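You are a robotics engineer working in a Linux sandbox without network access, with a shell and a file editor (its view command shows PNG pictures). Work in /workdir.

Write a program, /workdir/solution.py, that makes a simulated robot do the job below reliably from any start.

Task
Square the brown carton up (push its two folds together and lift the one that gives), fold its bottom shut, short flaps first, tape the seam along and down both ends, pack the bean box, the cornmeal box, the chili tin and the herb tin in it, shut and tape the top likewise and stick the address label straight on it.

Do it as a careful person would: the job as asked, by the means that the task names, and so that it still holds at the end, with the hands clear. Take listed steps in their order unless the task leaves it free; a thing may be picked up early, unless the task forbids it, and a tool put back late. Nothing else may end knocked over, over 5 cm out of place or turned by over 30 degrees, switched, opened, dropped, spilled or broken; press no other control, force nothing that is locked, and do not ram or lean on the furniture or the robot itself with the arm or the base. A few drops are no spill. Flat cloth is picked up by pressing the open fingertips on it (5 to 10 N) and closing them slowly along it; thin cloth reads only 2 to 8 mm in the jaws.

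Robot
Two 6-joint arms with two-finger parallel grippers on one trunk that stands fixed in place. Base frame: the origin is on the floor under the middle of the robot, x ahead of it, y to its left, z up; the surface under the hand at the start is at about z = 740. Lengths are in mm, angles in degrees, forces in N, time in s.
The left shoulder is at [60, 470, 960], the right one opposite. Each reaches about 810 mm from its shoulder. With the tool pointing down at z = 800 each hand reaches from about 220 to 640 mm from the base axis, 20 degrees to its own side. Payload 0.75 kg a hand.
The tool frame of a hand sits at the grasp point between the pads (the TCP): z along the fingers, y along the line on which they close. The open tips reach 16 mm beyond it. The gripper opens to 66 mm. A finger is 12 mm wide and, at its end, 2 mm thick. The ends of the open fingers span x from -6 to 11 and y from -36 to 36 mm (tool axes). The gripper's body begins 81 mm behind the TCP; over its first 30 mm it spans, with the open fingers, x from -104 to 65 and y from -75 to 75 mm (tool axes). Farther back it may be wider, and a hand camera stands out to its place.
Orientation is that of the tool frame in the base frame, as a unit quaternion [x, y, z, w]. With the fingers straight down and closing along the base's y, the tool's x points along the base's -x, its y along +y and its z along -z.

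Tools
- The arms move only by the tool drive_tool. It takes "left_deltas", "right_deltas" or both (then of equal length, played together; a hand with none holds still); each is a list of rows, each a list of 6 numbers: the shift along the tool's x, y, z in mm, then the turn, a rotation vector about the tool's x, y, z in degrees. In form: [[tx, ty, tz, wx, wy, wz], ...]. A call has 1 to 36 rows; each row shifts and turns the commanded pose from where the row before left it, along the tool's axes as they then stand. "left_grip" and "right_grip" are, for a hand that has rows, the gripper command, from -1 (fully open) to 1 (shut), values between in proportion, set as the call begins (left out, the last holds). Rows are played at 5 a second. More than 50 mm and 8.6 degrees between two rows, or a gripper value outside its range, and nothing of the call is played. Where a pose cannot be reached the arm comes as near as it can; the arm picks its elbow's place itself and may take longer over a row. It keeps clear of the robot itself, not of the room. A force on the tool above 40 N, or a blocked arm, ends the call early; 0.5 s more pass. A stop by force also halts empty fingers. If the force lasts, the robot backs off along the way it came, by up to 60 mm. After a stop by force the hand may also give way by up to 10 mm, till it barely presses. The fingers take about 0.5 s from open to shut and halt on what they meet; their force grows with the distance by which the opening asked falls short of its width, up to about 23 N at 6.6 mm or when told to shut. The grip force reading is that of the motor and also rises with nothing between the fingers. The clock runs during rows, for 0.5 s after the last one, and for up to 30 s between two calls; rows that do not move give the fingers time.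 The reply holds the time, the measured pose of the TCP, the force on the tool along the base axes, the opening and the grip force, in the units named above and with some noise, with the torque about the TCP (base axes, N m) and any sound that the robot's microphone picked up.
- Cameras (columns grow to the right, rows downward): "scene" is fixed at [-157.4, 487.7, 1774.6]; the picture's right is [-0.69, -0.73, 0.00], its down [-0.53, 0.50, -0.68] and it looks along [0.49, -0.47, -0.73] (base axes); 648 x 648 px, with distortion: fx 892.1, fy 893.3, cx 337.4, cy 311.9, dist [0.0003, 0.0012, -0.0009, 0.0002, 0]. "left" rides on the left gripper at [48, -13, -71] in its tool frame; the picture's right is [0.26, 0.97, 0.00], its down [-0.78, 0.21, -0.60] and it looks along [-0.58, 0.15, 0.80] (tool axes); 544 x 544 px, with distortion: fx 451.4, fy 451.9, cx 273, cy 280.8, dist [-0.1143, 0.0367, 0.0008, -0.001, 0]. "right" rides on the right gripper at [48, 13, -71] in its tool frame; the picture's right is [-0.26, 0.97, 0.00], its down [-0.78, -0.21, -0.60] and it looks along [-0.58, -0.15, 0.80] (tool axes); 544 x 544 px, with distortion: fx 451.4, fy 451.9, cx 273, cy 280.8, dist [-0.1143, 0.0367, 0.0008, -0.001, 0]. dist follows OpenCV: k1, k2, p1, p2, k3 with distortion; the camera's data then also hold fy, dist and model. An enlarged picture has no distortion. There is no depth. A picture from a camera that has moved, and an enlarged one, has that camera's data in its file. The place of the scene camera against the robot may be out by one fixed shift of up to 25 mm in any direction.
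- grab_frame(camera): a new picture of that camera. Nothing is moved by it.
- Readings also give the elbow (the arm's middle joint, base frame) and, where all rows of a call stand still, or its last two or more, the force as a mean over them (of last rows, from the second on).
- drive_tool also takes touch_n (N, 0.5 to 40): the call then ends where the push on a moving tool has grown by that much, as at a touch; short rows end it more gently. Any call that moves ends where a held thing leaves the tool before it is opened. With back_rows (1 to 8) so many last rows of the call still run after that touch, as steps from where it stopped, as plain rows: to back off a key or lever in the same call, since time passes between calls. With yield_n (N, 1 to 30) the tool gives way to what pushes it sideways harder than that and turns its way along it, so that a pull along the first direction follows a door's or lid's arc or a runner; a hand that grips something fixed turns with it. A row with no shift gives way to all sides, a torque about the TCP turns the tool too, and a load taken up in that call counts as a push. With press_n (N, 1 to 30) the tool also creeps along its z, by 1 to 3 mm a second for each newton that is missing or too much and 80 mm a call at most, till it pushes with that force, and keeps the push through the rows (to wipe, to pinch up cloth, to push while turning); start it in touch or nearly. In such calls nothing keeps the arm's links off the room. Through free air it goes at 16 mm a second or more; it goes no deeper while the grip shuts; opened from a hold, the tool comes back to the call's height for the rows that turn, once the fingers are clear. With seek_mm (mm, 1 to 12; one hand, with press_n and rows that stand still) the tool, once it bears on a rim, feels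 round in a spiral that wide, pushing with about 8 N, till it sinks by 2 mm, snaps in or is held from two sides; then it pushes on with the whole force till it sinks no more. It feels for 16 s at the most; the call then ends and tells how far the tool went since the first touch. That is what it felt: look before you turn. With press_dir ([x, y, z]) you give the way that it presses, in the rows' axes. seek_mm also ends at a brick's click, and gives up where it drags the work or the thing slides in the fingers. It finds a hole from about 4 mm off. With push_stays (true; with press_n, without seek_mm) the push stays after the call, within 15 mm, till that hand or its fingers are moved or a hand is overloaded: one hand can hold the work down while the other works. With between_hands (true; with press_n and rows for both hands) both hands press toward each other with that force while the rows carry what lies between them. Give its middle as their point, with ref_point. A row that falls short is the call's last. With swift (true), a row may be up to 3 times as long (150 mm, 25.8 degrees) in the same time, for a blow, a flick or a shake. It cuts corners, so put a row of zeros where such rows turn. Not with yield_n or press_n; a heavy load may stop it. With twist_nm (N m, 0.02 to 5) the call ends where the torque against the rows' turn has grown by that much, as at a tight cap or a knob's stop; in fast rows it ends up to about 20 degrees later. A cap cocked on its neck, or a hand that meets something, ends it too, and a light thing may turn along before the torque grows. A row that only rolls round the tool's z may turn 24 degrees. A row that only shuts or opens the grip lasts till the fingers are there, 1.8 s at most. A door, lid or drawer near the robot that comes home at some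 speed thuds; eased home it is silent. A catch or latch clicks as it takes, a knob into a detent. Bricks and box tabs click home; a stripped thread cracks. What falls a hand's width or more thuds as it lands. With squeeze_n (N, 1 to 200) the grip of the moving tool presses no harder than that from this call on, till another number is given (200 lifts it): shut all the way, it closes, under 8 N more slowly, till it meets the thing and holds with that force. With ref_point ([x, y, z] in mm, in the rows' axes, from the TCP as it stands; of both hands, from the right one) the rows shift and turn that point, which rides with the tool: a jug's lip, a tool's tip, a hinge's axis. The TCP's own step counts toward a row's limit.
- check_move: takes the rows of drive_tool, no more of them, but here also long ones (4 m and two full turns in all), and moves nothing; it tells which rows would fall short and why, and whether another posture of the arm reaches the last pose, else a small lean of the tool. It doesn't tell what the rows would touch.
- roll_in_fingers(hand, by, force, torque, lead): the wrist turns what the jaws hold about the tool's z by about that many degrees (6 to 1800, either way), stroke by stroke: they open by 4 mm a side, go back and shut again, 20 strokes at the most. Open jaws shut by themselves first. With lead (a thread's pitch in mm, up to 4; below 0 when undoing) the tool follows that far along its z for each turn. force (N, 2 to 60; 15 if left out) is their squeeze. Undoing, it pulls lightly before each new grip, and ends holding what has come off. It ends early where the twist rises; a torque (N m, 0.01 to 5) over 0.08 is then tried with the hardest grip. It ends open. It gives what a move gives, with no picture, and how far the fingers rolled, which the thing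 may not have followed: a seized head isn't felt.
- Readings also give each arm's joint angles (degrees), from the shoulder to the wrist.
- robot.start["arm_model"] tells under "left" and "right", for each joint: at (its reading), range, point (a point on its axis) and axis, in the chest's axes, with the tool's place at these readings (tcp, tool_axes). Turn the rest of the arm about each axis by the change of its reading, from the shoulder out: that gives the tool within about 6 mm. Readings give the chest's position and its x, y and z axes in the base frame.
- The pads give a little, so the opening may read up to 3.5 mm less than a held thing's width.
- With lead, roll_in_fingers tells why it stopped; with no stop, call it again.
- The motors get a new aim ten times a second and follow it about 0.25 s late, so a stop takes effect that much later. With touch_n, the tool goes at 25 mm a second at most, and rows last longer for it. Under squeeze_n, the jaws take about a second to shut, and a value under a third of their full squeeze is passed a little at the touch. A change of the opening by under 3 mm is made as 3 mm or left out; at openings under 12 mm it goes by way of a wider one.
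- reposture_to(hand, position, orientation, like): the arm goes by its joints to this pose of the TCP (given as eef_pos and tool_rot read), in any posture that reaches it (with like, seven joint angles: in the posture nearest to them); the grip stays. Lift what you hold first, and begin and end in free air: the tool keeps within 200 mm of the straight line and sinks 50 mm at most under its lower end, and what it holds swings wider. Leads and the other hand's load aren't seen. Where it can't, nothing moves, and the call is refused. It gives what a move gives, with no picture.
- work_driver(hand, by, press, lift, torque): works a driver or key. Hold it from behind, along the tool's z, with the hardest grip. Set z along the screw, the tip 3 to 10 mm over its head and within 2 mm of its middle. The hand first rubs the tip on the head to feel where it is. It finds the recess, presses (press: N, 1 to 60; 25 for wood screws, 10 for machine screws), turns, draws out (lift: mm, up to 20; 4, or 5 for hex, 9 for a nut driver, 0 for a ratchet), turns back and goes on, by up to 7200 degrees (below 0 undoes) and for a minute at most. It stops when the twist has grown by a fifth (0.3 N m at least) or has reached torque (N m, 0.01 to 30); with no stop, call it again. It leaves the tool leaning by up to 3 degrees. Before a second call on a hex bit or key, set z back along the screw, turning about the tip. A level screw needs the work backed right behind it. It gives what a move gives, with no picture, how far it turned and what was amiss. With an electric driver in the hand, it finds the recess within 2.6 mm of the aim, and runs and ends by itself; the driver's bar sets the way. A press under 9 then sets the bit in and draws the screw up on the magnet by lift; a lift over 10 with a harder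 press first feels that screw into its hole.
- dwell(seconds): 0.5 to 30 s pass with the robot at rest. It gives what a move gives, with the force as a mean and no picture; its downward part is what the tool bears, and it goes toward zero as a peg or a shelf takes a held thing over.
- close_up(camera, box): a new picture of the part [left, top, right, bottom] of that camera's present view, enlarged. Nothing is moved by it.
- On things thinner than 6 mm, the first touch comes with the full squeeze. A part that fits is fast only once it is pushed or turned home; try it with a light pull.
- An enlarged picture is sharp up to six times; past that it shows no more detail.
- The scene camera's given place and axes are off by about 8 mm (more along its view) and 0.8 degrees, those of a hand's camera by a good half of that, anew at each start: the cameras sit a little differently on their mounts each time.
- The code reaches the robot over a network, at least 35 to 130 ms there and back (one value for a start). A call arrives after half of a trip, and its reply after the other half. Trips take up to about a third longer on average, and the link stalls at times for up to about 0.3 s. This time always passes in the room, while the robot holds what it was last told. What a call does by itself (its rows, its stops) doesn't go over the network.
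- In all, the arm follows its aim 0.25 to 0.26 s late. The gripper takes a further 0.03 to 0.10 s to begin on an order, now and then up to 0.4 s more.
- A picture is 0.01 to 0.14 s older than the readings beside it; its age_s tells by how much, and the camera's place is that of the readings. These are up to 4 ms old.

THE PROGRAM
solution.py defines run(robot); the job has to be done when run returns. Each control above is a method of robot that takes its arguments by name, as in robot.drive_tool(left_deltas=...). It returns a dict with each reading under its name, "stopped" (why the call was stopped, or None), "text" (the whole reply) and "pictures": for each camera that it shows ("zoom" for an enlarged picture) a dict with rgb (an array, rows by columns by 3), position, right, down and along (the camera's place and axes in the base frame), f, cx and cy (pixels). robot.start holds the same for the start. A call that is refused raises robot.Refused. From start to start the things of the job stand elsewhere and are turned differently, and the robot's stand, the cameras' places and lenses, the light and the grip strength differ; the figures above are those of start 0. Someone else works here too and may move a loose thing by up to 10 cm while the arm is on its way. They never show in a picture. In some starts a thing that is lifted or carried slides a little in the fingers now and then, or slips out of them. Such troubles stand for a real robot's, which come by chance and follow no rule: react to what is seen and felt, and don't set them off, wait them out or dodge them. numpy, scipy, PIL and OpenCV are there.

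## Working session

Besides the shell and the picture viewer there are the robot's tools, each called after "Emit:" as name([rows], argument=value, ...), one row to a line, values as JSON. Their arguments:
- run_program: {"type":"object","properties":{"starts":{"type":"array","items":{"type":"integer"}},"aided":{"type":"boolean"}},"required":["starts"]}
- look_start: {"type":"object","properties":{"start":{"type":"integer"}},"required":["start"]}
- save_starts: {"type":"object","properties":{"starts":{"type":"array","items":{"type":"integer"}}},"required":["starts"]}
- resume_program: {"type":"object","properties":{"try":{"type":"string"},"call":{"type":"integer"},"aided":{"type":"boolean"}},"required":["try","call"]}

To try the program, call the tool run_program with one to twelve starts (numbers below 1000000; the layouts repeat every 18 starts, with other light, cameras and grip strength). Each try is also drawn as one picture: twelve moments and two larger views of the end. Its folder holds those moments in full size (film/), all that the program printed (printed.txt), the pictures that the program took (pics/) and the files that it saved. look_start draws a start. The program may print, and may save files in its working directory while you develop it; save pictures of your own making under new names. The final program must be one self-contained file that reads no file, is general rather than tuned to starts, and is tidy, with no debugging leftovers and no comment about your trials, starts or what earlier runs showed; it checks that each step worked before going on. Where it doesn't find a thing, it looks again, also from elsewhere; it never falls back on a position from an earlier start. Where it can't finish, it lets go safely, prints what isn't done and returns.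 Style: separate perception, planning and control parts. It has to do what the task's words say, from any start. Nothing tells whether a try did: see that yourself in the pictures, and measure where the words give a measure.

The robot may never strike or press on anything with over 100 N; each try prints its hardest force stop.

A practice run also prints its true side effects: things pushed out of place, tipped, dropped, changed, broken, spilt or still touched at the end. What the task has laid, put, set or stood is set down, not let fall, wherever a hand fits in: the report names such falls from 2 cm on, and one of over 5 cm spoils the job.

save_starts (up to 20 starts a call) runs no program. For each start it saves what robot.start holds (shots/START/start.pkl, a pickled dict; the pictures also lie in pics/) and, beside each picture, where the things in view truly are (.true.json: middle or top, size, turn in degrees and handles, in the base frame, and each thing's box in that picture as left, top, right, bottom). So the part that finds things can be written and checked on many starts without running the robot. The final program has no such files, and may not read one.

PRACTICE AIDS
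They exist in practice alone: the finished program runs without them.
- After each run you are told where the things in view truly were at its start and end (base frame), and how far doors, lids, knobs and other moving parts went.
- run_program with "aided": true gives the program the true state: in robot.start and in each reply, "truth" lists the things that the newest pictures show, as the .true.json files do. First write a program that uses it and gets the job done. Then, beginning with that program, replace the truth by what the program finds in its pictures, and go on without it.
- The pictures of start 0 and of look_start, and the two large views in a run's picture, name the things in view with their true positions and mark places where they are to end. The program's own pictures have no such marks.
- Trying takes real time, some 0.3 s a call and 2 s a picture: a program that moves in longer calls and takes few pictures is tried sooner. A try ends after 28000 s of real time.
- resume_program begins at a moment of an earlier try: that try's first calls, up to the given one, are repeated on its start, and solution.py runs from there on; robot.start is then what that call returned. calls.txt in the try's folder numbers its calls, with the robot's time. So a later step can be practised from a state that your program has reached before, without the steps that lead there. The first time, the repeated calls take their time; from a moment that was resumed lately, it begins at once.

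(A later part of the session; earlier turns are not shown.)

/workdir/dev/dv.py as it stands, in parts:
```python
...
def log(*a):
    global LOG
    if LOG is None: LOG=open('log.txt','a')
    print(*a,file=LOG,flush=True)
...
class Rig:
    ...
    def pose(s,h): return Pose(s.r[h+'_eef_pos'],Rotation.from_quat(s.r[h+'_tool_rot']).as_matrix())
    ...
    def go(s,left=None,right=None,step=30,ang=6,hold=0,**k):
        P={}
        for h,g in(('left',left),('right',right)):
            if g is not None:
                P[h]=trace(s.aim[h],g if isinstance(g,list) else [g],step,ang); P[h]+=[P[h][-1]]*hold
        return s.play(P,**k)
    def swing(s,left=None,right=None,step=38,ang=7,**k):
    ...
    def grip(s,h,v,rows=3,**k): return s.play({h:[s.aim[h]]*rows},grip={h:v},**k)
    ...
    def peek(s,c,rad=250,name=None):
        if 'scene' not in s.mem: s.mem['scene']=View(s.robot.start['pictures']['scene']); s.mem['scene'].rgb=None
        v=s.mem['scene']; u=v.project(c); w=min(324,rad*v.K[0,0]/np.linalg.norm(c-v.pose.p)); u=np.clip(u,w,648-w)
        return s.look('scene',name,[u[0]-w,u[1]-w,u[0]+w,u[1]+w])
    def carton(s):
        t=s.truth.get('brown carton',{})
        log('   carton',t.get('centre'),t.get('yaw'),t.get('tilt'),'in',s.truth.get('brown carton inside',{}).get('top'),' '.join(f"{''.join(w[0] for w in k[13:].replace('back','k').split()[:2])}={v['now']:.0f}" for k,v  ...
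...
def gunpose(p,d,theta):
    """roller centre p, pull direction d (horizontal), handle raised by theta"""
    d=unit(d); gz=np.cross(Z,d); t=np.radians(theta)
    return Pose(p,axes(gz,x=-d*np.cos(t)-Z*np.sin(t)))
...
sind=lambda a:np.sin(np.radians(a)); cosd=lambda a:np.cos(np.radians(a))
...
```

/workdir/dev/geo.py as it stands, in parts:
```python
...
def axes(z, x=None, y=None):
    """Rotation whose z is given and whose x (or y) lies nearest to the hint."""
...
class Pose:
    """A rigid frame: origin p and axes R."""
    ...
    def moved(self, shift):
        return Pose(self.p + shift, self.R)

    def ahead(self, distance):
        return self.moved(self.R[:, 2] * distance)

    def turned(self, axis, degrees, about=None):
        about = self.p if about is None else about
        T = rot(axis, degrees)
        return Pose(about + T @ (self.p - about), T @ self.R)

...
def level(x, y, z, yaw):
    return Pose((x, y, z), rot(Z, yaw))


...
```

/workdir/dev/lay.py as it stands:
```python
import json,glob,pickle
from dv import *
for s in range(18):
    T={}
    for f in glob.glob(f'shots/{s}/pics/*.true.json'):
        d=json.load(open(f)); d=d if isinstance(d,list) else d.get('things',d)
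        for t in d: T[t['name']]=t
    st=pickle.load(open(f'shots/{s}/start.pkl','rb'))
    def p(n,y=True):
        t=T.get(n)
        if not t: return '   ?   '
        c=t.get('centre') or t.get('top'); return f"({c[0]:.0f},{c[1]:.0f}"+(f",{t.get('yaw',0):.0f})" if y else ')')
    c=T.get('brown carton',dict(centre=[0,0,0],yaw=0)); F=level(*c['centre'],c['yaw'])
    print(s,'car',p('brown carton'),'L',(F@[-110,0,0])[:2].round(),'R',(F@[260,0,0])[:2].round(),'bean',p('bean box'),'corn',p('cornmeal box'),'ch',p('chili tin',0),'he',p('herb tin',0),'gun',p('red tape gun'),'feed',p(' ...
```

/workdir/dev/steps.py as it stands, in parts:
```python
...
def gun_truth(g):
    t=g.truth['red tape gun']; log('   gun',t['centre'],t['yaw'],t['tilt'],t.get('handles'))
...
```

```bash
cd /workdir; cat dev/geo.py dev/kin.py dev/dv.py dev/steps.py dev/exp.py solution.py
```

```text
import numpy as np
import cv2
from scipy.spatial.transform import Rotation

X, Y, Z = np.eye(3)
HANDS = ("left", "right")


def vec(*a):
    return np.array(a, float)


def unit(v):
    v = np.asarray(v, float)
    return v / np.linalg.norm(v)


def wrap(a, period=360.0):
    return (a + period / 2) % period - period / 2


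def rot(axis, degrees):
    return Rotation.from_rotvec(unit(axis) * degrees, degrees=True).as_matrix()


def rotvec(R):
    return Rotation.from_matrix(R).as_rotvec(degrees=True)


def from_rotvec(v):
    return Rotation.from_rotvec(np.array(v, float), degrees=True).as_matrix()


def axes(z, x=None, y=None):
    """Rotation whose z is given and whose x (or y) lies nearest to the hint."""
    z = unit(z)
    if x is None:
        x = np.cross(y, z)
    x = unit(np.asarray(x, float) - z * np.dot(x, z))
    return np.stack([x, np.cross(z, x), z], 1)


class Pose:
    """A rigid frame: origin p and axes R."""

    def __init__(self, p=(0, 0, 0), R=None):
        self.p = np.array(p, float)
        self.R = np.eye(3) if R is None else np.array(R, float)

    def __matmul__(self, other):
        if isinstance(other, Pose):
            return Pose(self.p + self.R @ other.p, self.R @ other.R)
        return np.asarray(other, float) @ self.R.T + self.p

    def inv(self):
        return Pose(-self.R.T @ self.p, self.R.T)

    def moved(self, shift):
        return Pose(self.p + shift, self.R)

    def ahead(self, distance):
        return self.moved(self.R[:, 2] * distance)

    def turned(self, axis, degrees, about=None):
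        about = self.p if about is None else about
        T = rot(axis, degrees)
        return Pose(about + T @ (self.p - about), T @ self.R)

    def blend(self, other, t):
        return Pose(self.p + t * (other.p - self.p), self.R @ from_rotvec(t * rotvec(self.R.T @ other.R)))

    def gap(self, other):
        return np.linalg.norm(other.p - self.p), np.linalg.norm(rotvec(self.R.T @ other.R))

    @property
    def yaw(self):
        return np.degrees(np.arctan2(self.R[1, 0], self.R[0, 0]))


def level(x, y, z, yaw):
    return Pose((x, y, z), rot(Z, yaw))


class View:
    """A picture with the camera that took it."""

    def __init__(self, picture):
        self.rgb = np.ascontiguousarray(picture["rgb"])
        self.pose = Pose(picture["position"], axes(picture["along"], x=picture["right"]))
        self.K = np.array([[picture["f"], 0, picture["cx"]], [0, picture.get("fy", picture["f"]), picture["cy"]], [0, 0, 1.0]])
        self.dist = np.array(picture.get("dist", np.zeros(5)), float)
        self.size = self.rgb.shape[0]

    def project(self, points):
        q = self.pose.inv() @ np.asarray(points, float)
        depth = np.maximum(q[..., 2], 1e-3)
        x, y = q[..., 0] / depth, q[..., 1] / depth
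        k1, k2, p1, p2, _ = self.dist
        r2 = np.minimum(x * x + y * y, 2.0)
        gain = 1 + k1 * r2 + k2 * r2 * r2
        u = x * gain + 2 * p1 * x * y + p2 * (r2 + 2 * x * x)
        v = y * gain + p1 * (r2 + 2 * y * y) + 2 * p2 * x * y
        return np.stack([self.K[0, 0] * u + self.K[0, 2], self.K[1, 1] * v + self.K[1, 2]], -1)

    def rays(self, pixels):
        pixels = np.asarray(pixels, float)
        n = cv2.undistortPoints(pixels.reshape(-1, 1, 2), self.K, self.dist).reshape(-1, 2)
        d = np.c_[n, np.ones(len(n))] @ self.pose.R.T
        return (d / np.linalg.norm(d, axis=1, keepdims=True)).reshape(pixels.shape[:-1] + (3,))

    def at_height(self, pixels, z):
        d = self.rays(pixels)
        return self.pose.p + d * ((z - self.pose.p[2]) / d[..., 2:3])
from geo import *
SHOULDER = {"left": vec(60, 470, 960), "right": vec(60, -470, 960)}
UPPER, FORE, TOOL, CRANK = 305.9, 300.0, 200.0, 11.3
LIMITS = np.array([[-175, 175], [-104, 70], [2, 178], [-175, 175], [-105, 126], [-175, 175]], float)

def fk(hand, q):
    s = 1 if hand == "right" else -1
    R = rot(Z, s * q[0]); p = SHOULDER[hand]
    elbow = p + R @ rot(Y, q[1] + CRANK) @ Z * UPPER
    R = R @ rot(Y, q[1] + q[2] - 90)
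    wrist = elbow + R @ X * FORE
    R = R @ rot(X, s * q[3]) @ rot(Y, q[4]) @ rot(X, s * q[5])
    R = R @ rot(Y, 90)
    return Pose(wrist + R @ Z * TOOL, R), elbow, wrist

def ik(hand, T):
    """Both wrist branches for the elbow-up posture; [] where out of reach."""
    s = 1 if hand == "right" else -1
    w = T.p - T.R[:, 2] * TOOL - SHOULDER[hand]
    d = np.linalg.norm(w)
    if d > UPPER + FORE - 0.5 or d < 60: return []
    yaw = np.degrees(np.arctan2(w[1], w[0]))
    lean = np.degrees(np.arctan2(np.hypot(w[0], w[1]), w[2]))
    a = np.degrees(np.arccos((UPPER**2 + d*d - FORE**2) / (2 * UPPER * d)))
    b = np.degrees(np.arccos((FORE**2 + d*d - UPPER**2) / (2 * FORE * d)))
    q1 = lean - a - CRANK; q2 = lean + b - q1
    M = (rot(Z, yaw) @ rot(Y, q1 + q2 - 90)).T @ T.R @ rot(Y, -90)
    out = []
    for sg in (1, -1):
        q4 = sg * np.degrees(np.arccos(np.clip(M[0, 0], -1, 1)))
        q3 = np.degrees(np.arctan2(sg * M[1, 0], -sg * M[2, 0]))
        q5 = np.degrees(np.arctan2(sg * M[0, 1], sg * M[0, 2]))
        out.append(vec(s * yaw, q1, q2, s * q3, q4, s * q5))
    return out

def slack(q): return np.minimum(q - LIMITS[:, 0], LIMITS[:, 1] - q).min()
from kin import *
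import pickle, os, sys, traceback
np.set_printoptions(precision=1,suppress=True,linewidth=220)
LOG=None
def log(*a):
    global LOG
    if LOG is None: LOG=open('log.txt','a')
    print(*a,file=LOG,flush=True)
DOWN=axes(-Z,x=-X)
FRICTION=vec(.19,.43,.52,.18,.2,.24)
SOFT=vec(.77,.29,.29,.85,.4,1.0)
def jac(h,q):
    T=fk(h,q)[0]; J=np.zeros((6,6))
    for i in range(6):
        d=q.copy(); d[i]+=.01; U=fk(h,d)[0]
        J[:3,i]=(U.p-T.p)/1000/np.radians(.01); J[3:,i]=np.radians(rotvec(U.R@T.R.T))/np.radians(.01)
    return J
def pushing(h,T,F,at=None,q=None):
    '''pose to command so that the tool, held at T, pushes with F (N) at point at'''
    q=near(h,T,vec(0,30,90,0,60,0) if q is None else q); F=np.array(F,float)
    at=tipof(T) if at is None else at
    return fk(h,q+SOFT*(jac(h,q).T@np.r_[F,np.cross((at-T.p)/1000,F)]))[0]
def trace(start,goals,step=30,ang=6):
    out=[]
    for g in goals:
        d,a=start.gap(g); n=max(1,int(np.ceil(max(d/step,a/ang))))
        out+=[start.blend(g,(i+1)/n) for i in range(n)]; start=g
    return out
def jpath(h,q0,q1,step=38,ang=7):
    n=1
    while True:
        P=[fk(h,q0+(q1-q0)*i/n)[0] for i in range(n+1)]
        if all(a.gap(b)[0]<=step and a.gap(b)[1]<=ang for a,b in zip(P,P[1:])): return P[1:]
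        n+=1
def near(h,T,q,m=0):
    S=[x for x in ik(h,T) if slack(x)>m]
    return min(S,key=lambda x:np.abs(x-q).sum()) if S else None
class Rig:
    def __init__(s,robot,resume=None):
        s.robot=robot; s.r=robot.start; s.n=0; s.calls=0; s.truth={}; s.hist={}; s.quiet=False; s.mem={}
        s.aim={h:s.pose(h) for h in HANDS}; s.cmd=dict(s.aim); s.lead={h:np.zeros(6) for h in HANDS}; s.qa={h:s.q(h) for h in HANDS}
        if resume:
            H=pickle.load(open(f'/workdir/runs/{resume[0]}/hist.pkl','rb'))
            s.calls=resume[1]; s.aim,s.cmd,s.lead,s.qa,s.mem=pickle.loads(H[s.calls]); s.hist={k:v for k,v in H.items() if k<=s.calls}
        s.note(robot.start)
    def note(s,r):
        for t in r.get('truth') or []: s.truth[t['name']]=t
        if r.get('pictures'): s.fresh={t['name']:t for t in r.get('truth') or []}
    def pose(s,h): return Pose(s.r[h+'_eef_pos'],Rotation.from_quat(s.r[h+'_tool_rot']).as_matrix())
    def q(s,h): return np.delete(np.array(s.r[h+'_joint angles'],float),2)
    def force(s,h): return np.array(s.r.get(h+'_mean force',s.r[h+'_ft_force']),float)
    def done(s):
        s.calls+=1; s.hist[s.calls]=pickle.dumps((s.aim,s.cmd,s.lead,s.qa,s.mem)); pickle.dump(s.hist,open('hist.pkl','wb'))
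    def play(s,paths,grip=None,**k):
        n=max(map(len,paths.values()))
        paths={h:p+[p[-1]]*(n-len(p)) for h,p in paths.items()}
        for h,p in paths.items():
            q=s.qa[h]
            for i,g in enumerate(p):
                q2=near(h,g,q)
                if q2 is None or np.abs(q2-q).max()>45:
                    log('UNREACHABLE',h,i,n,g.p,q,ik(h,g)); raise RuntimeError('unreachable')
                q=q2
        for i in range(0,n,36):
            a=dict(k)
            for h,p in paths.items():
                rows=[]
                for g in p[i:i+36]:
                    q=near(h,g,s.qa[h]); s.lead[h]=np.clip(s.lead[h]+2*(q-s.qa[h]),-FRICTION,FRICTION); s.qa[h]=q; s.aim[h]=g
                    c=fk(h,q+s.lead[h])[0]; d=s.cmd[h].inv()@c; rows.append([*map(float,d.p.round(4)),*map(float,rotvec(d.R).round(4))]); s.cmd[h]=c
                a[h+'_deltas']=rows
                if grip and h in grip: a[h+'_grip']=grip[h]
            s.r=r=s.robot.drive_tool(**a); s.note(r)
            if not s.quiet:
              for h in paths:
                m=s.pose(h)
                log(f"#{s.calls+1} {h[0]}",m.p.round(),'e',m.p-s.aim[h].p,rotvec(m.R@s.aim[h].R.T).round(),'F',s.force(h).round(),'M',r[h+'_moment'],'op',r[h+'_opening'],'q',s.q(h).astype(int))
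            with open('loads.pkl','ab') as f:
                for h in paths:
                    if not r['stopped']: pickle.dump((h,s.qa[h]+s.lead[h],s.q(h),s.force(h),r[h+'_moment'],s.cmd[h],s.pose(h)),f)
            extra={x:r[x] for x in r if x not in('text','time','truth','pictures','stops so far') and not x.startswith(('stopped in','left_','right_','chest','left joints','right joints')) and r[x] is not None}
            if extra: log('   ',str(extra)[:100])
            if r['stopped'] or any('out of reach' in x for x in r) or 'press_n' in k or 'yield_n' in k:
                for h in paths: s.sync(h)
            s.done()
            if r['stopped']: return False
        return True
    def sync(s,h):
        s.cmd[h]=s.aim[h]=s.pose(h); s.lead[h]=np.zeros(6); s.qa[h]=near(h,s.aim[h],s.q(h),-5)
    def go(s,left=None,right=None,step=30,ang=6,hold=0,**k):
        P={}
        for h,g in(('left',left),('right',right)):
            if g is not None:
                P[h]=trace(s.aim[h],g if isinstance(g,list) else [g],step,ang); P[h]+=[P[h][-1]]*hold
        return s.play(P,**k)
    def swing(s,left=None,right=None,step=38,ang=7,**k):
        P={}
        for h,g in(('left',left),('right',right)):
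            if g is not None:
                q=s.qa[h]; P[h]=[]
                for t in (g if isinstance(g,list) else [g]):
                    S=[x for x in ik(h,t) if slack(x)>0 and x[4]*q[4]>0] if isinstance(t,Pose) else [t]
                    if not S: log('UNREACHABLE swing',h,t.p,ik(h,t)); raise RuntimeError('unreachable')
                    P[h]+=jpath(h,q,S[0],step,ang); q=S[0]
        return s.play(P,**k)
    def grip(s,h,v,rows=3,**k): return s.play({h:[s.aim[h]]*rows},grip={h:v},**k)
    def look(s,cam='scene',name=None,box=None):
        r=s.robot.close_up(camera=cam,box=[int(b) for b in box]) if box is not None else s.robot.grab_frame(camera=cam)
        s.note(r); p=r['pictures']['zoom' if box is not None else cam]; s.n+=1
        name=f'v{s.n:02d}_{name or cam}'
        cv2.imwrite(name+'.png',p['rgb'][:,:,::-1]); pickle.dump(dict(pic=p,truth=r.get('truth'),r={k:v for k,v in s.r.items() if k!='pictures'},cam=cam),open(name+'.pkl','wb'))
        s.done(); return View(p)
    def peek(s,c,rad=250,name=None):
        if 'scene' not in s.mem: s.mem['scene']=View(s.robot.start['pictures']['scene']); s.mem['scene'].rgb=None
        v=s.mem['scene']; u=v.project(c); w=min(324,rad*v.K[0,0]/np.linalg.norm(c-v.pose.p)); u=np.clip(u,w,648-w)
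        return s.look('scene',name,[u[0]-w,u[1]-w,u[0]+w,u[1]+w])
    def carton(s):
        t=s.truth.get('brown carton',{})
        log('   carton',t.get('centre'),t.get('yaw'),t.get('tilt'),'in',s.truth.get('brown carton inside',{}).get('top'),' '.join(f"{''.join(w[0] for w in k[13:].replace('back','k').split()[:2])}={v['now']:.0f}" for k,v in sorted(s.truth.items()) if 'now' in v))
    def gun(s):
        t=s.truth.get('red tape gun',{}); log('   gun',t.get('centre'),t.get('yaw'),t.get('tilt'),t.get('handles'),t.get('size'))
def camera_on(h):
    sg=1 if h=='right' else -1
    return Pose((48,13*sg,-71),axes((-.58,-.15*sg,.80),x=(-.26*sg,.97,0)))
def look_at(h,target,direction,dist,xhint):
    d=unit(direction)
    return Pose(np.array(target)-d*dist,axes(d,y=xhint))@camera_on(h).inv()
def load(f):
    d=pickle.load(open(f,'rb')); v=View(d['pic']); v.truth={t['name']:t for t in d['truth'] or []}; v.r=d['r']; return v
def gunframe(g):
    t=g.truth['red tape gun']; return Pose(t['centre'],rot(Z,t['yaw'])@rot(Y,t['tilt']))@Pose((141.5,-50.5,0))
def gunpose(p,d,theta):
    """roller centre p, pull direction d (horizontal), handle raised by theta"""
    d=unit(d); gz=np.cross(Z,d); t=np.radians(theta)
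    return Pose(p,axes(gz,x=-d*np.cos(t)-Z*np.sin(t)))
def tip(p,z,x): 
    R=axes(z,x=x); return Pose(np.array(p,float)-R[:,2]*16,R)
def lean(d,t): return unit(d)*np.sin(np.radians(t))-Z*np.cos(np.radians(t))
sind=lambda a:np.sin(np.radians(a)); cosd=lambda a:np.cos(np.radians(a))
def tipof(T): return T@[0,0,16]
def hook(p,d,t,half=33):
    """open hand, inner face of the outer finger faces d (horizontal), tip edge at p, tool leaning t toward d; camera side chosen by sgn"""
    d=unit(d); z=lean(d,t); y=unit(d*cosd(t)+Z*sind(t)); x=np.cross(y,z); s=1
    if x[0]>0: x,y,s=-x,-y,-1
    R=np.stack([x,y,z],1)
    return Pose(np.array(p,float)-R@vec(2.5,-s*half,16),R)
def hooktip(T,d,half=33):
    s=1 if T.R[:,1]@d>0 else -1
    return T@vec(2.5,-s*half,16)
def settle(g,goals,n=2,gain=1.0,**k):
    """go and correct the read error"""
    off={h:np.zeros(3) for h in goals}
    g.go(**goals,**k)
    for i in range(n):
        for h in goals: off[h]+=gain*(goals[h].p-g.pose(h).p)
        g.go(**{h:goals[h].moved(off[h]) for h in goals},hold=1)
    return off

def corner(p,d,t):
    """closed hand, side edge toward d, camera side toward d; tip corner at p"""
    d=unit(d); R=axes(lean(d,t),x=d); return Pose(np.array(p,float)-R@vec(8,0,16),R)
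def cornertip(T): return T@vec(8,0,16)
def flat(p,d,t):
    """closed hand, flat face toward d, camera away from the robot... tip middle at p"""
    return hook(p,d,t,0)
def mid(T): return T@vec(2.5,0,16)
def back(p,f,t,u=0,side=1):
    """closed hand pointing toward horizontal f with lean t; the point u up the lower finger's back lies at p. side: +1 camera to the right of f"""
    f=unit(f); z=lean(f,t); R=axes(z,x=side*np.cross(f,Z)); dn=-f*cosd(t)-Z*sind(t)
    return Pose(np.array(p,float)-R@vec(2.5,0,16-u)-dn*(.293*u+(2 if u else 0)),R)
from dv import *
def frame(g):
    """carton frame from truth: origin at the rim's middle, x along the seam (near +x)"""
    t=g.fresh
    for u,v,o in(('brown carton','brown carton back wall',90),('brown carton left wall','brown carton right wall',0)):
        if u in t and v in t:
            P=[np.array(t[u]['centre']),np.array(t[v]['centre'])]
            c=(P[0]+P[1])/2; y=wrap(t['brown carton']['yaw'] if 'brown carton' in t else np.degrees(np.arctan2(*(P[0]-P[1])[1::-1]))+o,180)
            return level(c[0],c[1],c[2]+50.5,y)
    f=t['brown carton']; y=wrap(f['yaw'],180); F=level(*f['centre'],y)
    w=[np.array(t[k]['centre']) for k in t if k.endswith('wall')][0]; s=np.sign((F.inv()@w)[1])
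    return F@Pose((0,s*76.5,50.5))
def short_at(C,end,a,dz=0,t0=46,side=1):
    d=-end*C.R[:,0]; hinge=C@vec(end*110.5,0,-3.5)
    e=Z*cosd(a)+d*sind(a); n=Z*sind(a)-d*cosd(a)
    f=-d if end>0 else rot(Z,np.interp(a,[50,90],[-15,0]))@-d
    if a<=62: return back(hinge+76*e+2*n+Z*dz,f,t0,25,side*end)
    return back(hinge+51*e+3*n+Z*dz,f,np.interp(a,[62,90,120],[t0,30,5]),0,side*end)
def long_at(C,sd,a,dz=0,x=0,side=1):
    d=-sd*C.R[:,1]; hinge=C@vec(x,sd*76.5,0)
    e=Z*cosd(a)+d*sind(a); n=Z*sind(a)-d*cosd(a)
    return back(hinge+76*e+2*n+Z*dz,d,np.interp(a,[0,40,80],[85,65,55]),np.interp(a,[0,50,80],[25,25,15]),side)
def straddle(C,x,dz,az=-30,t=45,y=0):
    f=C.R@rot(Z,az)@X; R=axes(lean(f,t),x=-f); return Pose(C@vec(x,y,2+dz)-R@vec(8,0,16),R)
def gun_truth(g):
    t=g.truth['red tape gun']; log('   gun',t['centre'],t['yaw'],t['tilt'],t.get('handles'))
def roller_true(g):
    t=g.truth['red tape gun']; c=np.array(t['centre']); d=np.array(t['handles'][0])-c
    u=rot(Z,wrap(t["yaw"],180))@-X; th=np.degrees(np.arctan2(d[2],d@u))+11
    K=level(*g.truth['brown carton inside']['top'][:2],916.5,wrap(g.truth['brown carton inside']['yaw'],180))
    p=c-u*(141.5*cosd(th)-50.5*sind(th))-Z*(141.5*sind(th)+50.5*cosd(th))
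    log('   TRUE roller',K.inv()@p,'theta',round(th),'yaw',round(wrap(np.degrees(np.arctan2(u[1],u[0]))-K.yaw,180)),'tilt',t['tilt'],'carton',K.p[:2])
def loaded(h,T,loads,q):
    q=near(h,T,q); W=np.zeros(6)
    for F,at in loads: W+=np.r_[F,np.cross((at-T.p)/1000,F)]
    return fk(h,q+SOFT*(jac(h,q).T@W))[0]
from steps import *
def run(robot):
    g=Rig(robot,('056_start11',204)); c=vec(390,-110,880)
    C=g.mem['C']=level(387,-112,916.5,9); H=g.mem['H']
    def ang(r=330): g.peek(c,r); g.carton()
    T0=Pose((351.4,-518.7,760),axes((.14,.01,-.99),x=(-.99,-.05,-.14))); G0=level(*(T0.p[:2]+rot(Z,3)[:2,:2]@vec(184,-32.6)),769,3)
    g.go(left=[g.pose('left').moved(Z*40),g.pose('left').moved(vec(-20,150,60))])
    g.swing(right=[gunpose(vec(450,-380,930),-X,50)@H,(G0@H).moved(Z*110)])
    g.go(right=(G0@H).moved(Z*30)); g.go(right=(G0@H).moved(Z*6),step=5,hold=2); g.peek(G0.p-X*140,250); gun_truth(g)
    g.grip('right',-.3); g.go(right=g.aim['right'].ahead(-100),grip={'right':-1}); g.peek(G0.p-X*140,250); gun_truth(g)
    def side(K,s,gap,tilt,z=-85):
        'open tips on the long wall s (+1 left), tips in a line along x'
        n=K.R[:,1]*s; R=axes(-n*cosd(tilt)-K.R[:,2]*sind(tilt),x=-K.R[:,2])
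        return Pose(K@vec(0,s*(78.3+gap),z)-R@vec(2.5,0,16),R)
    for h,s in(('left',1),('right',-1)):
        for K,t in((C,25),(C.moved(Z*100).turned(C.R[:,1],90,C@vec(0,0,15)),0),(C.moved(Z*100).turned(C.R[:,1],-90,C@vec(0,0,15)),0),(C.turned(C.R[:,1],180,C@vec(0,0,-85)),-25)):
            T=side(K,s,0,t); log(h,T.p,ik(h,T))
import sys, shutil
sys.path.insert(0,'/workdir/dev')
def run(robot):
    shutil.copy('/workdir/dev/exp.py','exp_used.txt')
    import exp
    exp.run(robot)
```

```bash
cd /workdir
cat last py; ./py dev/lay.py; cat shots/11/pics/000_scene.true.json | head -c 5000
```

```text
#!/bin/bash
# last [cols size]: print log of newest run and montage
d=$(ls -d /workdir/runs/* | tail -1); echo $d; cd $d; cut -c1-${W:-230} log.txt | tail -${N:-60}; tail -5 printed.txt | cut -c1-300
if [ -n "$1" ]; then c=$1; s=$2; shift; shift; /workdir/py /workdir/dev/mont.py $c $s ${@:-v*.png}; fi
#!/bin/bash
PYTHONPATH=$PYTHONPATH:/workdir/dev exec python3 "$@"
0 car (422,-158,-90) L [422. -48.] R [ 422. -418.] bean (332,28,0) corn (467,28,0) ch (307,113) he (442,145) gun    ?    feed (578,142,-90) leaf    ?    cam [-157.  488. 1775.]
1 car (365,-216,-77) L [ 340. -109.] R [ 423. -469.] bean (518,16,-5) corn (254,-4,1) ch (287,136) he (430,96) gun    ?    feed (561,145,-88) leaf    ?    cam [-159.  438. 1819.]
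2 car (372,-157,-90) L [372. -47.] R [ 372. -417.] bean (282,28,0) corn (417,28,0) ch (256,201) he (346,165) gun    ?    feed (528,143,-90) leaf    ?    cam [ 268. -762. 1431.]
3 car (365,-110,-66) L [320. -10.] R [ 471. -348.] bean (329,82,-11) corn (521,149,30) ch (279,164) he (402,196) gun    ?    feed    ?    leaf    ?    cam [ 258. -630. 1567.]
4 car    ?    L [-110.    0.] R [260.   0.] bean (255,-3,-8) corn (392,-54,1) ch (574,-107) he (253,78) gun    ?    feed (583,98,-95) leaf    ?    cam [ 231. -862. 1424.]
5 car (422,-258,-90) L [ 422. -148.] R [ 422. -518.] bean (341,-88,34) corn (589,-109,-98) ch (325,66) he (412,49) gun    ?    feed (578,42,-90) leaf    ?    cam [  67.  252. 1531.]
6 car (348,-165,-91) L [350. -55.] R [ 343. -425.] bean (293,29,0) corn (432,4,0) ch (451,149) he (284,175) gun    ?    feed    ?    leaf    ?    cam [ 288. -669. 1507.]
7 car (436,-179,-114) L [481. -79.] R [ 330. -417.] bean (323,-5,1) corn (574,22,-19) ch (454,194) he (465,45) gun    ?    feed    ?    leaf    ?    cam [  95. -780. 1405.]
8 car (358,-148,-72) L [324. -43.] R [ 438. -395.] bean (332,81,31) corn (551,53,-38) ch (286,200) he (469,187) gun    ?    feed (599,202,-89) leaf    ?    cam [ 248. -730. 1375.]
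9 car (389,-235,-118) L [ 441. -138.] R [ 267. -465.] bean (282,-37,-14) corn (427,-15,56) ch (262,57) he (442,104) gun    ?    feed    ?    leaf    ?    cam [ 164. -789. 1462.]
10 car (372,-158,-90) L [372. -48.] R [ 372. -418.] bean (279,132,-108) corn (417,28,0) ch (519,-1) he (386,141) gun    ?    feed (528,142,-90) leaf    ?    cam [  -7.  240. 1593.]
11 car (372,-107,-90) L [372.   3.] R [ 372. -367.] bean (430,91,-176) corn (554,62,-156) ch (297,93) he (383,175) gun    ?    feed (528,193,-90) leaf    ?    cam [ -98.  409. 1378.]
12 car    ?    L [-110.    0.] R [260.   0.] bean (263,51,-32) corn (425,3,179) ch (257,-51) he (534,-2) gun    ?    feed (432,129,-74) leaf    ?    cam [   8. -769. 1406.]
13 car (372,-58,-90) L [372.  52.] R [ 372. -318.] bean (282,128,0) corn (417,128,0) ch (257,213) he (383,266) gun    ?    feed    ?    leaf    ?    cam [-545. -960. 1836.]
14 car    ?    L [-110.    0.] R [260.   0.] bean (282,-72,0) corn (417,-72,0) ch (369,49) he (274,86) gun    ?    feed (528,42,-90) leaf (731,-322,-90) cam [  36. -833. 1396.]
15 car (342,-76,-80) L [323.  32.] R [ 387. -332.] bean (298,265,177) corn (434,122,-8) ch (402,212) he (252,125) gun    ?    feed    ?    leaf    ?    cam [-464. -733. 2124.]
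16 car (422,-208,-90) L [422. -98.] R [ 422. -468.] bean (332,-22,0) corn (482,-36,-82) ch (333,154) he (457,143) gun    ?    feed (578,92,-90) leaf    ?    cam [ 275. -647. 1589.]
17 car (416,-167,-104) L [443. -60.] R [ 353. -419.] bean (264,9,3) corn (405,50,-48) ch (236,88) he (397,164) gun    ?    feed    ?    leaf    ?    cam [ 254. -646. 1583.]
{"time_s": 0.0, "things": [{"name": "brown carton", "centre": [372.0, -107.0, 742.0], "size": [220.0, 101.0, 4.0], "yaw": -90.0, "tilt": 0, "foot_top_z": [740.0, 743.0], "box": [317, 374, 464, 436]}, {"name": "bean box", "centre": [430.0, 91.0, 760.0], "size": [105.0, 50.0, 40.0], "yaw": -176.0, "tilt": 0, "foot_top_z": [740.0, 780.0], "box": [211, 365, 301, 454]}, {"name": "brown carton inside", "top": [327.0, -107.0, 818.0], "size": [208.0, 138.0], "yaw": -90.0}, {"name": "cornmeal box", "centre": [554.0, 62.0, 760.0], "size": [105.0, 50.0, 40.0], "yaw": -156.0, "tilt": 0, "foot_top_z": [740.0, 780.0], "box": [173, 313, 264, 375]}, {"name": "chili tin", "centre": [297.0, 93.0, 760.0], "size": [50.0, 50.0, 40.0], "yaw": 0.0, "tilt": 0, "foot_top_z": [740.0, 780.0], "box": [303, 447, 351, 507]}, {"name": "herb tin", "centre": [383.0, 175.0, 760.0], "size": [50.0, 50.0, 40.0], "yaw": -113.0, "tilt": 0, "foot_top_z": [740.0, 780.0], "box": [192, 437, 242, 498]}, {"name": "address label", "centre": [502.0, 193.0, 815.0], "size": [76.0, 114.0, 0.0], "yaw": -90.0, "tilt": 0, "foot_top_z": [814.0, 816.0], "box": [87, 340, 198, 424]}, {"name": "label feeder", "centre": [528.0, 193.0, 777.0], "size": [120.0, 118.0, 75.0], "yaw": -90.0, "tilt": 0, "foot_top_z": [740.0, 815.0], "box": [60, 324, 205, 462]}, {"name": "brown carton left bottom flap", "centre": [287.0, -72.0, 748.0], "handles": [[257.0, -96.0, 749.0]], "moves": "turns",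 "axis": [0.0, -1.0, 0.03], "pivot": [325.0, -72.0, 748.0], "now": 0.0, "shut_open": [90.0, 0.0], "box": [372, 372, 503, 469]}, {"name": "brown carton left wall", "centre": [372.0, -72.0, 748.0], "moves": "turns", "axis": [-1.0, 0.0, 0.0], "pivot": [372.0, -147.0, 749.0], "now": 2.0, "shut_open": [90.0, 0.0], "box": [319, 335, 458, 432]}, {"name": "brown carton front bottom flap", "centre": [283.0, -107.0, 742.0], "handles": [[253.0, -72.0, 742.0]], "moves": "turns", "axis": [0.0, 1.0, 0.0], "pivot": [321.0, -107.0, 742.0], "now": 0.0, "shut_open": [90.0, 0.0], "box": [376, 375, 541, 473]}, {"name": "brown carton back wall", "centre": [372.0, -257.0, 751.0], "moves": "turns", "axis": [-1.0, 0.0, 0.0], "pivot": [372.0, -367.0, 749.0], "now": 178.0, "shut_open": [90.0, 0.0], "box": [403, 274, 564, 374]}, {"name": "brown carton back bottom flap", "centre": [283.0, -257.0, 751.0], "handles": [[254.0, -293.0, 751.0]], "moves": "turns", "axis": [0.0, -1.0, 0.0], "pivot": [321.0, -257.0, 751.0], "now": 0.0, "shut_open": [90.0, 0.0], "box": [462, 307, 608, 406]}, {"name": "brown carton left top flap", "centre": [457.0, -72.0, 748.0], "handles": [[487.0, -72.0, 748.0]], "moves": "turns", "axis": [0.0, 1.0, -0.03], "pivot": [419.0, -72.0, 748.0], "now": 0.0, "shut_open": [90.0, 0.0], "box": [285, 310, 403, 386]}, {"name": "brown carton front top flap", "centre": [461.0, -107.0, 742.0], "handles": [[491.0, -107.0, 742.0]], "moves": "turns", "axis": [0.0, -1.0, 0.0], "pivot": [423.0, -107.0, 742.0], "now": 0.0, "shut_open": [90.0, 0.0], "box": [283, 311, 403, 387]}, {"name": "wooden tray", "centre": [347.0, 440.0, 752.0], "size": [210.0, 210.0, 25.0], "yaw": -90.0, "tilt": 0, "foot_top_z": [740.0, 765.0], "box": [0, 508, 142, 650]}]}
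```

View /workdir/start0/pics/000_scene.png

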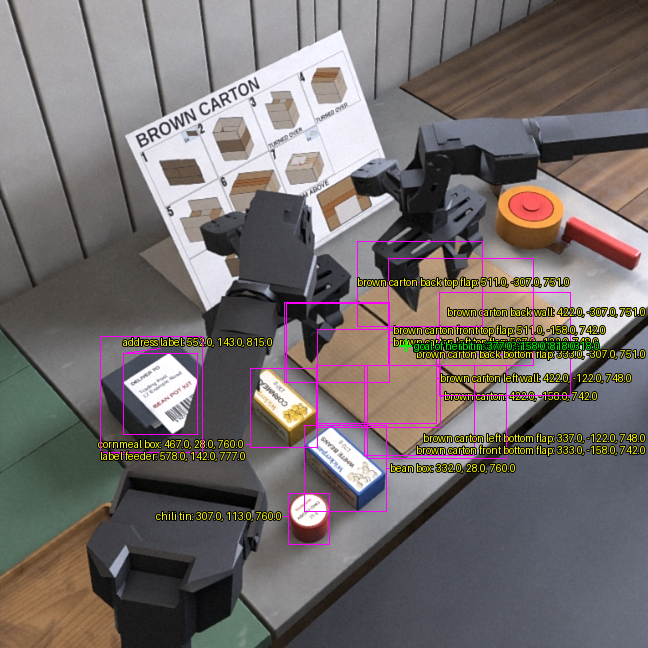

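```bash
cd /workdir; cat >> dev/steps.py <<'E'
def side(K,s,gap,tilt,z=-85):
    'open tips on the long wall s (+1 left), tips in a line along x'
    n=K.R[:,1]*s; R=axes(-n*cosd(tilt)-K.R[:,2]*sind(tilt),x=-K.R[:,2])
    return Pose(K@vec(0,s*(78.3+gap),z)-R@vec(2.5,0,16),R)
E
cat > dev/exp.py <<'E'
from steps import *
def run(robot):
    g=Rig(robot,('056_start11',204)); c=vec(390,-110,880)
    C=g.mem['C']=level(387,-112,916.5,9); H=g.mem['H']
    def ang(r=330): g.peek(c,r); g.carton()
    T0=Pose((351.4,-518.7,760),axes((.14,.01,-.99),x=(-.99,-.05,-.14))); G0=level(*(T0.p[:2]+rot(Z,3)[:2,:2]@vec(184,-32.6)),769,3)
    ang()
    log(g.aim['right'].p,(g.aim['right']@H.inv()).p)
    g.go(right=g.aim['right'].moved(vec(-20,-40,60))); ang()
    g.swing(right=[gunpose(vec(450,-380,990),-X,50)@H,(G0@H).moved(Z*110)]); ang()
    g.go(right=(G0@H).moved(Z*40)); g.go(right=(G0@H).moved(Z*18),step=5,hold=2); g.peek(G0.p-X*140,250); gun_truth(g)
    g.grip('right',.0); g.go(right=g.aim['right'].ahead(-100)); g.peek(G0.p-X*140,250); gun_truth(g)
    g.go(left=[g.pose('left').moved(Z*40),g.pose('left').moved(vec(-20,150,60))]); ang()
    for h,s in(('left',1),('right',-1)):
        log(g.qa[h])
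        for K,t in((C,25),(C.moved(Z*100).turned(C.R[:,1],90,C@vec(0,0,15)),0),(C.moved(Z*100).turned(C.R[:,1],-90,C@vec(0,0,15)),0),(C.turned(C.R[:,1],180,C@vec(0,0,-85)),-25)):
            T=side(K,s,0,t); log(h,T.p,ik(h,T))
E
```

```text
(no output)
```

Emit:
resume_program(try="056_start11", call=204, aided=true)

```text
start 11: the program ran to its end; ended at 459 s after 13 calls; force stops 0; side effects: none; picture: runs/058_start11/film.png
truly, at the start (base frame, mm): brown carton middle [372.0, -107.0, 742.0], turned -90.0 degrees; bean box middle [430.0, 91.0, 760.0], turned -176.0 degrees; brown carton inside top [327.0, -107.0, 818.0], turned -90.0 degrees; cornmeal box middle [554.0, 62.0, 760.0], turned -156.0 degrees; chili tin middle [297.0, 93.0, 760.0], turned 0.0 degrees; herb tin middle [383.0, 175.0, 760.0], turned -113.0 degrees; address label middle [502.0, 193.0, 815.0], turned -90.0 degrees; label feeder middle [528.0, 193.0, 777.0], turned -90.0 degrees; brown carton left bottom flap middle [287.0, -72.0, 748.0], turned to 0.0 degrees (shut 90.0, open 0.0); brown carton left wall middle [372.0, -72.0, 748.0], turned to 2.0 degrees (shut 90.0, open 0.0); brown carton front bottom flap middle [283.0, -107.0, 742.0], turned to 0.0 degrees (shut 90.0, open 0.0); brown carton back wall middle [372.0, -257.0, 751.0], turned to 178.0 degrees (shut 90.0, open 0.0); brown carton back bottom flap middle [283.0, -257.0, 751.0], turned to 0.0 degrees (shut 90.0, open 0.0); brown carton left top flap middle [457.0, -72.0, 748.0], turned to 0.0 degrees (shut 90.0, open 0.0); brown carton front top flap middle [461.0, -107.0, 742.0], turned to 0.0 degrees (shut 90.0, open 0.0); wooden tray middle [347.0, 440.0, 752.0], turned -90.0 degrees
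truly, at the end (base frame, mm): brown carton middle [373.0, -31.0, 866.0], turned -171.0 degrees; bean box middle [430.0, 91.0, 760.0], turned -176.0 degrees; brown carton inside top [385.0, -107.0, 911.0], turned -171.0 degrees; cornmeal box middle [554.0, 62.0, 760.0], turned -156.0 degrees; chili tin middle [297.0, 93.0, 760.0], turned 0.0 degrees; herb tin middle [383.0, 175.0, 760.0], turned -113.0 degrees; address label middle [502.0, 193.0, 815.0], turned -90.0 degrees; brown carton front bottom flap middle [379.0, -69.0, 917.0], turned to 90.4 degrees (shut 90.0, open 0.0); red tape gun middle [391.0, -486.0, 769.0], turned 3.0 degrees; brown carton right bottom flap middle [313.0, -119.0, 913.0], turned to 90.4 degrees (shut 90.0, open 0.0); brown carton back bottom flap middle [391.0, -145.0, 917.0], turned to 90.3 degrees (shut 90.0, open 0.0); brown carton left wall middle [496.0, -89.0, 866.0], turned to 89.9 degrees (shut 90.0, open 0.0); brown carton front top flap middle [374.0, -35.0, 778.0], turned to 6.0 degrees (shut 90.0, open 0.0); brown carton right wall middle [275.0, -125.0, 866.0], turned to 89.9 degrees (shut 90.0, open 0.0); brown carton back wall middle [398.0, -183.0, 866.0], turned to 90.1 degrees (shut 90.0, open 0.0); brown carton left top flap middle [495.0, -89.0, 781.0], turned to 1.4 degrees (shut 90.0, open 0.0)
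truly, parts that move: brown carton left bottom flap turns from 90 (shut) to 0 (open) degrees: 0 at the start, 0 to 0 on the way, 0 at the end; brown carton left wall turns from 90 (shut) to 0 (open) degrees: 2 at the start, 2 to 89.9 on the way, 89.9 at the end; brown carton front bottom flap turns from 90 (shut) to 0 (open) degrees: 0 at the start, 0 to 90.4 on the way, 90.4 at the end; brown carton back wall turns from 90 (shut) to 0 (open) degrees: 178 at the start, 90.1 to 178 on the way, 90.1 at the end; brown carton back bottom flap turns from 90 (shut) to 0 (open) degrees: 0 at the start, 0 to 90.3 on the way, 90.3 at the end; brown carton left top flap turns from 90 (shut) to 0 (open) degrees: 0 at the start, 0 to 1.4 on the way, 1.4 at the end; brown carton front top flap turns from 90 (shut) to 0 (open) degrees: 0 at the start, 0 to 6.8 on the way, 6 at the end; brown carton right bottom flap turns from 90 (shut) to 0 (open) degrees: 90.3 at the start, 90.3 to 90.4 on the way, 90.4 at the end
```

```bash
cd /workdir; N=80 W=170 ./last 3 400
```

```text
/workdir/runs/058_start11
   carton [376.0, -36.0, 866.0] -171.0 90 in [387.0, -112.0, 911.0] kb=90 kw=90 fb=90 ft=7 lt=1 lw=90 rb=90 rw=90
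[ 117.8 -198.9 1120. ] [ 228.7 -184.1  965.2]
#206 r [  96. -237. 1167.] e [ -1.4   2.2 -13. ] [-0.  1. -1.] F [ 0. -0. -7.] M [0.0, 0.23, 0.01] op 20.3 q [ 52 -64 142  57  43  79]
    {'heard': 'snap'}
   carton [376.0, -36.0, 866.0] -171.0 90 in [387.0, -112.0, 911.0] kb=90 kw=90 fb=90 ft=7 lt=1 lw=90 rb=90 rw=90
#208 r [ 339. -510.  855.] e [ -8.3   8.5 -11.4] [ 2.  1. -0.] F [ 0.  0. -2.] M [-0.02, 0.35, -0.08] op 19.9 q [-13  -7 144  16  27 -26]
   carton [376.0, -37.0, 866.0] -171.0 90 in [387.0, -112.0, 911.0] kb=90 kw=90 fb=90 ft=7 lt=1 lw=90 rb=90 rw=90
#210 r [ 341. -508.  786.] e [ -6.9  10.2 -10.9] [1. 1. 1.] F [ 1. -0. -2.] M [-0.05, 0.33, 0.04] op 19.6 q [-13   8 147  45  10 -57]
#211 r [ 341. -508.  765.] e [-6.4  9.8 -9.5] [ 1.  1. -0.] F [-1.  0.  0.] M [-0.12, -0.22, 0.2] op 19.6 q [-12  13 147  74   7 -86]
   gun [394.0, -482.0, 775.0] 3.0 4 [[301.0, -505.0, 781.0]]
#213 r [ 340. -508.  765.] e [-7.6 10.1 -9.7] [1. 1. 0.] F [-1.  0. -0.] M [-0.05, -0.03, 0.01] op 32.5 q [-12  13 147  72   7 -84]
#214 r [ 311. -516.  860.] e [-4.3  5.9 -8.9] [ 1.  1. -0.] F [-0.  0. -2.] M [0.0, -0.07, 0.02] op 32.5 q [-17 -13 149  18  28 -31]
   gun [391.0, -486.0, 769.0] 3.0 0 [[298.0, -507.0, 769.0]]
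#216 l [387.  45. 988.] e [ 2.8 -2.2 -5.4] [1. 0. 0.] F [ 2. -5.  1.] M [0.06, 0.06, 0.01] op 66.1 q [ 53  11 100  -5  24   5]
   carton [373.0, -31.0, 866.0] -171.0 90 in [385.0, -107.0, 911.0] kb=90 kw=90 fb=90 ft=6 lt=1 lw=90 rb=90 rw=90
[ 53.3  10.3 101.2  -5.1  23.5   5.2]
left [372.6 -21.4 840.5] [array([  47.7,   38.4,  102.5,  122.9,   36.3, -144.2]), array([ 47.7,  38.4, 102.5, -57.1, -36.3,  35.8])]
left [374.7 -18.5 931.5] [array([ 45.7,  35.5, 106.9, 138.3,  60.1, -66. ]), array([ 45.7,  35.5, 106.9, -41.7, -60.1, 114. ])]
left [369.8 -19.3 931.5] [array([ 46.3,  35.2, 107.6, 139. ,  60.2, 113.3]), array([ 46.3,  35.2, 107.6, -41. , -60.2, -66.7])]
left [372.3 -19.3 836. ] [array([ 47.5,  38.8, 102.9, 123.6,  36.9,  34.7]), array([  47.5,   38.8,  102.9,  -56.4,  -36.9, -145.3])]
[-17.3 -14.6 148.4  15.6  29.5 -30.1]
right [ 401.4 -202.6  840.5] [array([  13.4,   33.7,  113.2,   79.2,   66.9, -143.7]), array([  13.4,   33.7,  113.2, -100.8,  -66.9,   36.3])]
right [ 404.2 -204.7  931.5] [array([ 10.2,  32.8, 113. ,  91. ,  89.3, -55.8]), array([ 10.2,  32.8, 113. , -89. , -89.3, 124.2])]
right [ 399.3 -205.5  931.5] [array([ 10.2,  32.3, 114.2,  91. ,  89.3, 123.5]), array([ 10.2,  32.3, 114.2, -89. , -89.3, -56.5])]
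right [ 401.7 -204.7  836. ] [array([ 13.1,  34.4, 113.1,  79.2,  66.9,  35.6]), array([  13.1,   34.4,  113.1, -100.8,  -66.9, -144.4])]
```

View /workdir/pics/a.jpg

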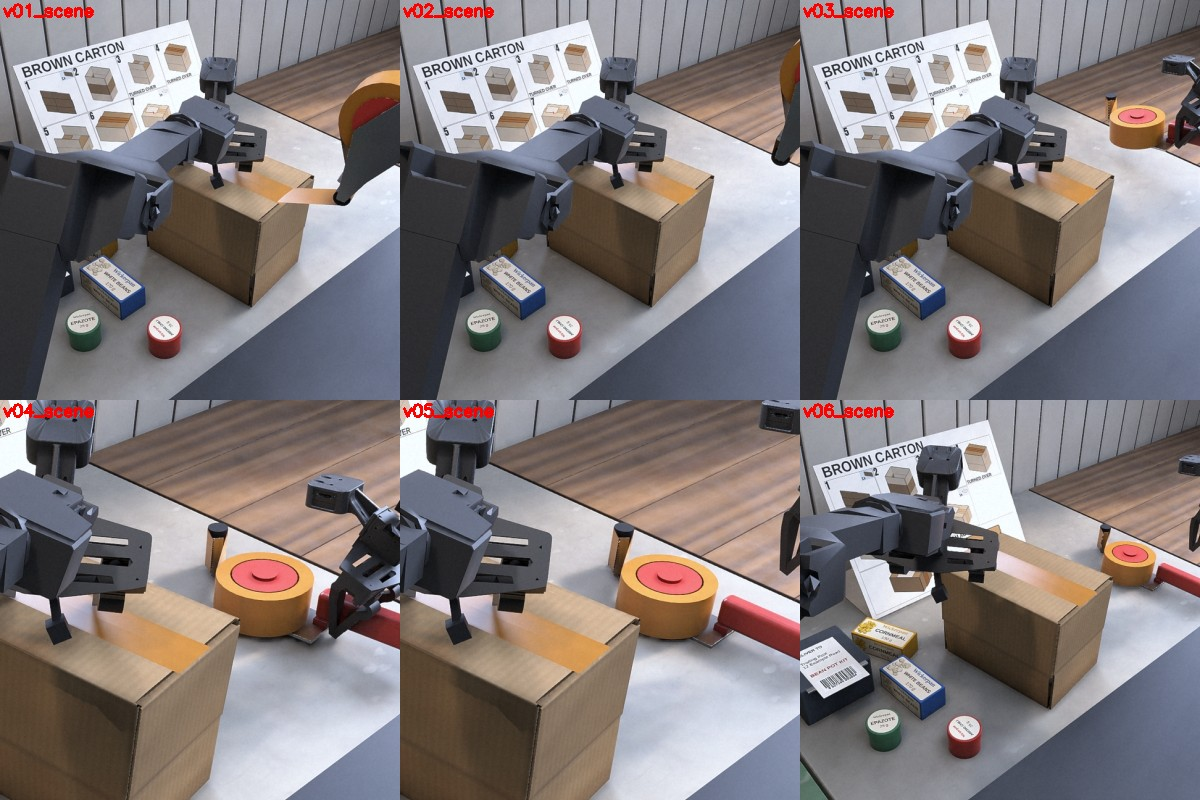

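```bash
cd /workdir; cat > dev/exp.py <<'E'
from steps import *
def run(robot):
    g=Rig(robot,('058_start11',217)); c=vec(390,-110,880)
    C=g.mem['C']=level(385,-107,916.5,9)
    def ang(r=330): g.peek(c,r); g.carton()
    both=lambda K,gap,t:dict(left=side(K,1,gap,t).moved(Z*5),right=side(K,-1,gap,t).moved(Z*5))
    g.swing(**both(C.moved(Z*130),60,25),grip={'left':-1,'right':-1})
    g.go(**both(C,30,25)); ang()
    for gap in(8,0,-4,-8):
        g.go(**both(C,gap,25),step=4,hold=2)
    ang()
    P={h:[] for h in HANDS}
    for i in range(0,31):
        a=6*i; up=np.interp(a,[0,6,30,150,174,180],[40,50,100,100,50,40])
        K=C.turned(C.R[:,1],a,C@vec(0,0,-85)).moved(Z*up)
        for h,T in both(K,-8,25*cosd(a)).items(): P[h].append(T)
    for k in range(0,31,8):
        g.go(**{h:P[h][k:k+8] for h in HANDS},ang=7); ang()
    K=C.turned(C.R[:,1],180,C@vec(0,0,-85))
    g.go(**both(K.moved(Z*5),-8,-25),step=6,hold=2); ang()
    g.go(**both(K.moved(Z*5),30,-25),step=10); ang()
E
```

```text
(no output)
```

Emit:
resume_program(try="058_start11", call=217, aided=true)

```text
start 11: the program ran to its end; ended at 484 s after 20 calls; force stops 2, the hardest at 42 N; side effects: none; picture: runs/059_start11/film.png
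truly, at the start (base frame, mm): brown carton middle [372.0, -107.0, 742.0], turned -90.0 degrees; bean box middle [430.0, 91.0, 760.0], turned -176.0 degrees; brown carton inside top [327.0, -107.0, 818.0], turned -90.0 degrees; cornmeal box middle [554.0, 62.0, 760.0], turned -156.0 degrees; chili tin middle [297.0, 93.0, 760.0], turned 0.0 degrees; herb tin middle [383.0, 175.0, 760.0], turned -113.0 degrees; address label middle [502.0, 193.0, 815.0], turned -90.0 degrees; label feeder middle [528.0, 193.0, 777.0], turned -90.0 degrees; brown carton left bottom flap middle [287.0, -72.0, 748.0], turned to 0.0 degrees (shut 90.0, open 0.0); brown carton left wall middle [372.0, -72.0, 748.0], turned to 2.0 degrees (shut 90.0, open 0.0); brown carton front bottom flap middle [283.0, -107.0, 742.0], turned to 0.0 degrees (shut 90.0, open 0.0); brown carton back wall middle [372.0, -257.0, 751.0], turned to 178.0 degrees (shut 90.0, open 0.0); brown carton back bottom flap middle [283.0, -257.0, 751.0], turned to 0.0 degrees (shut 90.0, open 0.0); brown carton left top flap middle [457.0, -72.0, 748.0], turned to 0.0 degrees (shut 90.0, open 0.0); brown carton front top flap middle [461.0, -107.0, 742.0], turned to 0.0 degrees (shut 90.0, open 0.0); wooden tray middle [347.0, 440.0, 752.0], turned -90.0 degrees
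truly, at the end (base frame, mm): brown carton middle [355.0, -42.0, 891.0], turned -176.0 degrees; bean box middle [430.0, 91.0, 760.0], turned -176.0 degrees; brown carton inside top [367.0, -121.0, 930.0], turned -176.0 degrees; cornmeal box middle [554.0, 62.0, 760.0], turned -156.0 degrees; chili tin middle [297.0, 93.0, 760.0], turned 0.0 degrees; herb tin middle [383.0, 175.0, 760.0], turned -113.0 degrees; address label middle [502.0, 193.0, 815.0], turned -90.0 degrees; brown carton back wall middle [365.0, -195.0, 880.0], turned to 90.1 degrees (shut 90.0, open 0.0); brown carton front top flap middle [342.0, -40.0, 804.0], turned to 5.6 degrees (shut 90.0, open 0.0); brown carton back bottom flap middle [370.0, -160.0, 933.0], turned to 90.3 degrees (shut 90.0, open 0.0); brown carton left bottom flap middle [440.0, -115.0, 921.0], turned to 90.0 degrees (shut 90.0, open 0.0); brown carton left wall middle [470.0, -110.0, 870.0], turned to 89.9 degrees (shut 90.0, open 0.0); brown carton front bottom flap middle [365.0, -83.0, 938.0], turned to 90.3 degrees (shut 90.0, open 0.0); brown carton back top flap middle [352.0, -189.0, 792.0], turned to -0.2 degrees (shut 90.0, open 0.0); brown carton right bottom flap middle [294.0, -127.0, 942.0], turned to 90.0 degrees (shut 90.0, open 0.0); brown carton left top flap middle [457.0, -104.0, 786.0], turned to 1.2 degrees (shut 90.0, open 0.0)
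truly, parts that move: brown carton left bottom flap turns from 90 (shut) to 0 (open) degrees: 0 at the start, 0 to 90.4 on the way, 90 at the end; brown carton left wall turns from 90 (shut) to 0 (open) degrees: 2 at the start, 2 to 89.9 on the way, 89.9 at the end; brown carton front bottom flap turns from 90 (shut) to 0 (open) degrees: 0 at the start, 0 to 90.4 on the way, 90.3 at the end; brown carton back wall turns from 90 (shut) to 0 (open) degrees: 178 at the start, 90.1 to 178 on the way, 90.1 at the end; brown carton back bottom flap turns from 90 (shut) to 0 (open) degrees: 0 at the start, 0 to 90.3 on the way, 90.3 at the end; brown carton left top flap turns from 90 (shut) to 0 (open) degrees: 0 at the start, 0 to 1.4 on the way, 1.2 at the end; brown carton front top flap turns from 90 (shut) to 0 (open) degrees: 0 at the start, 0 to 7.8 on the way, 5.6 at the end; brown carton right bottom flap turns from 90 (shut) to 0 (open) degrees: 90.3 at the start, 90 to 90.4 on the way, 90 at the end
```

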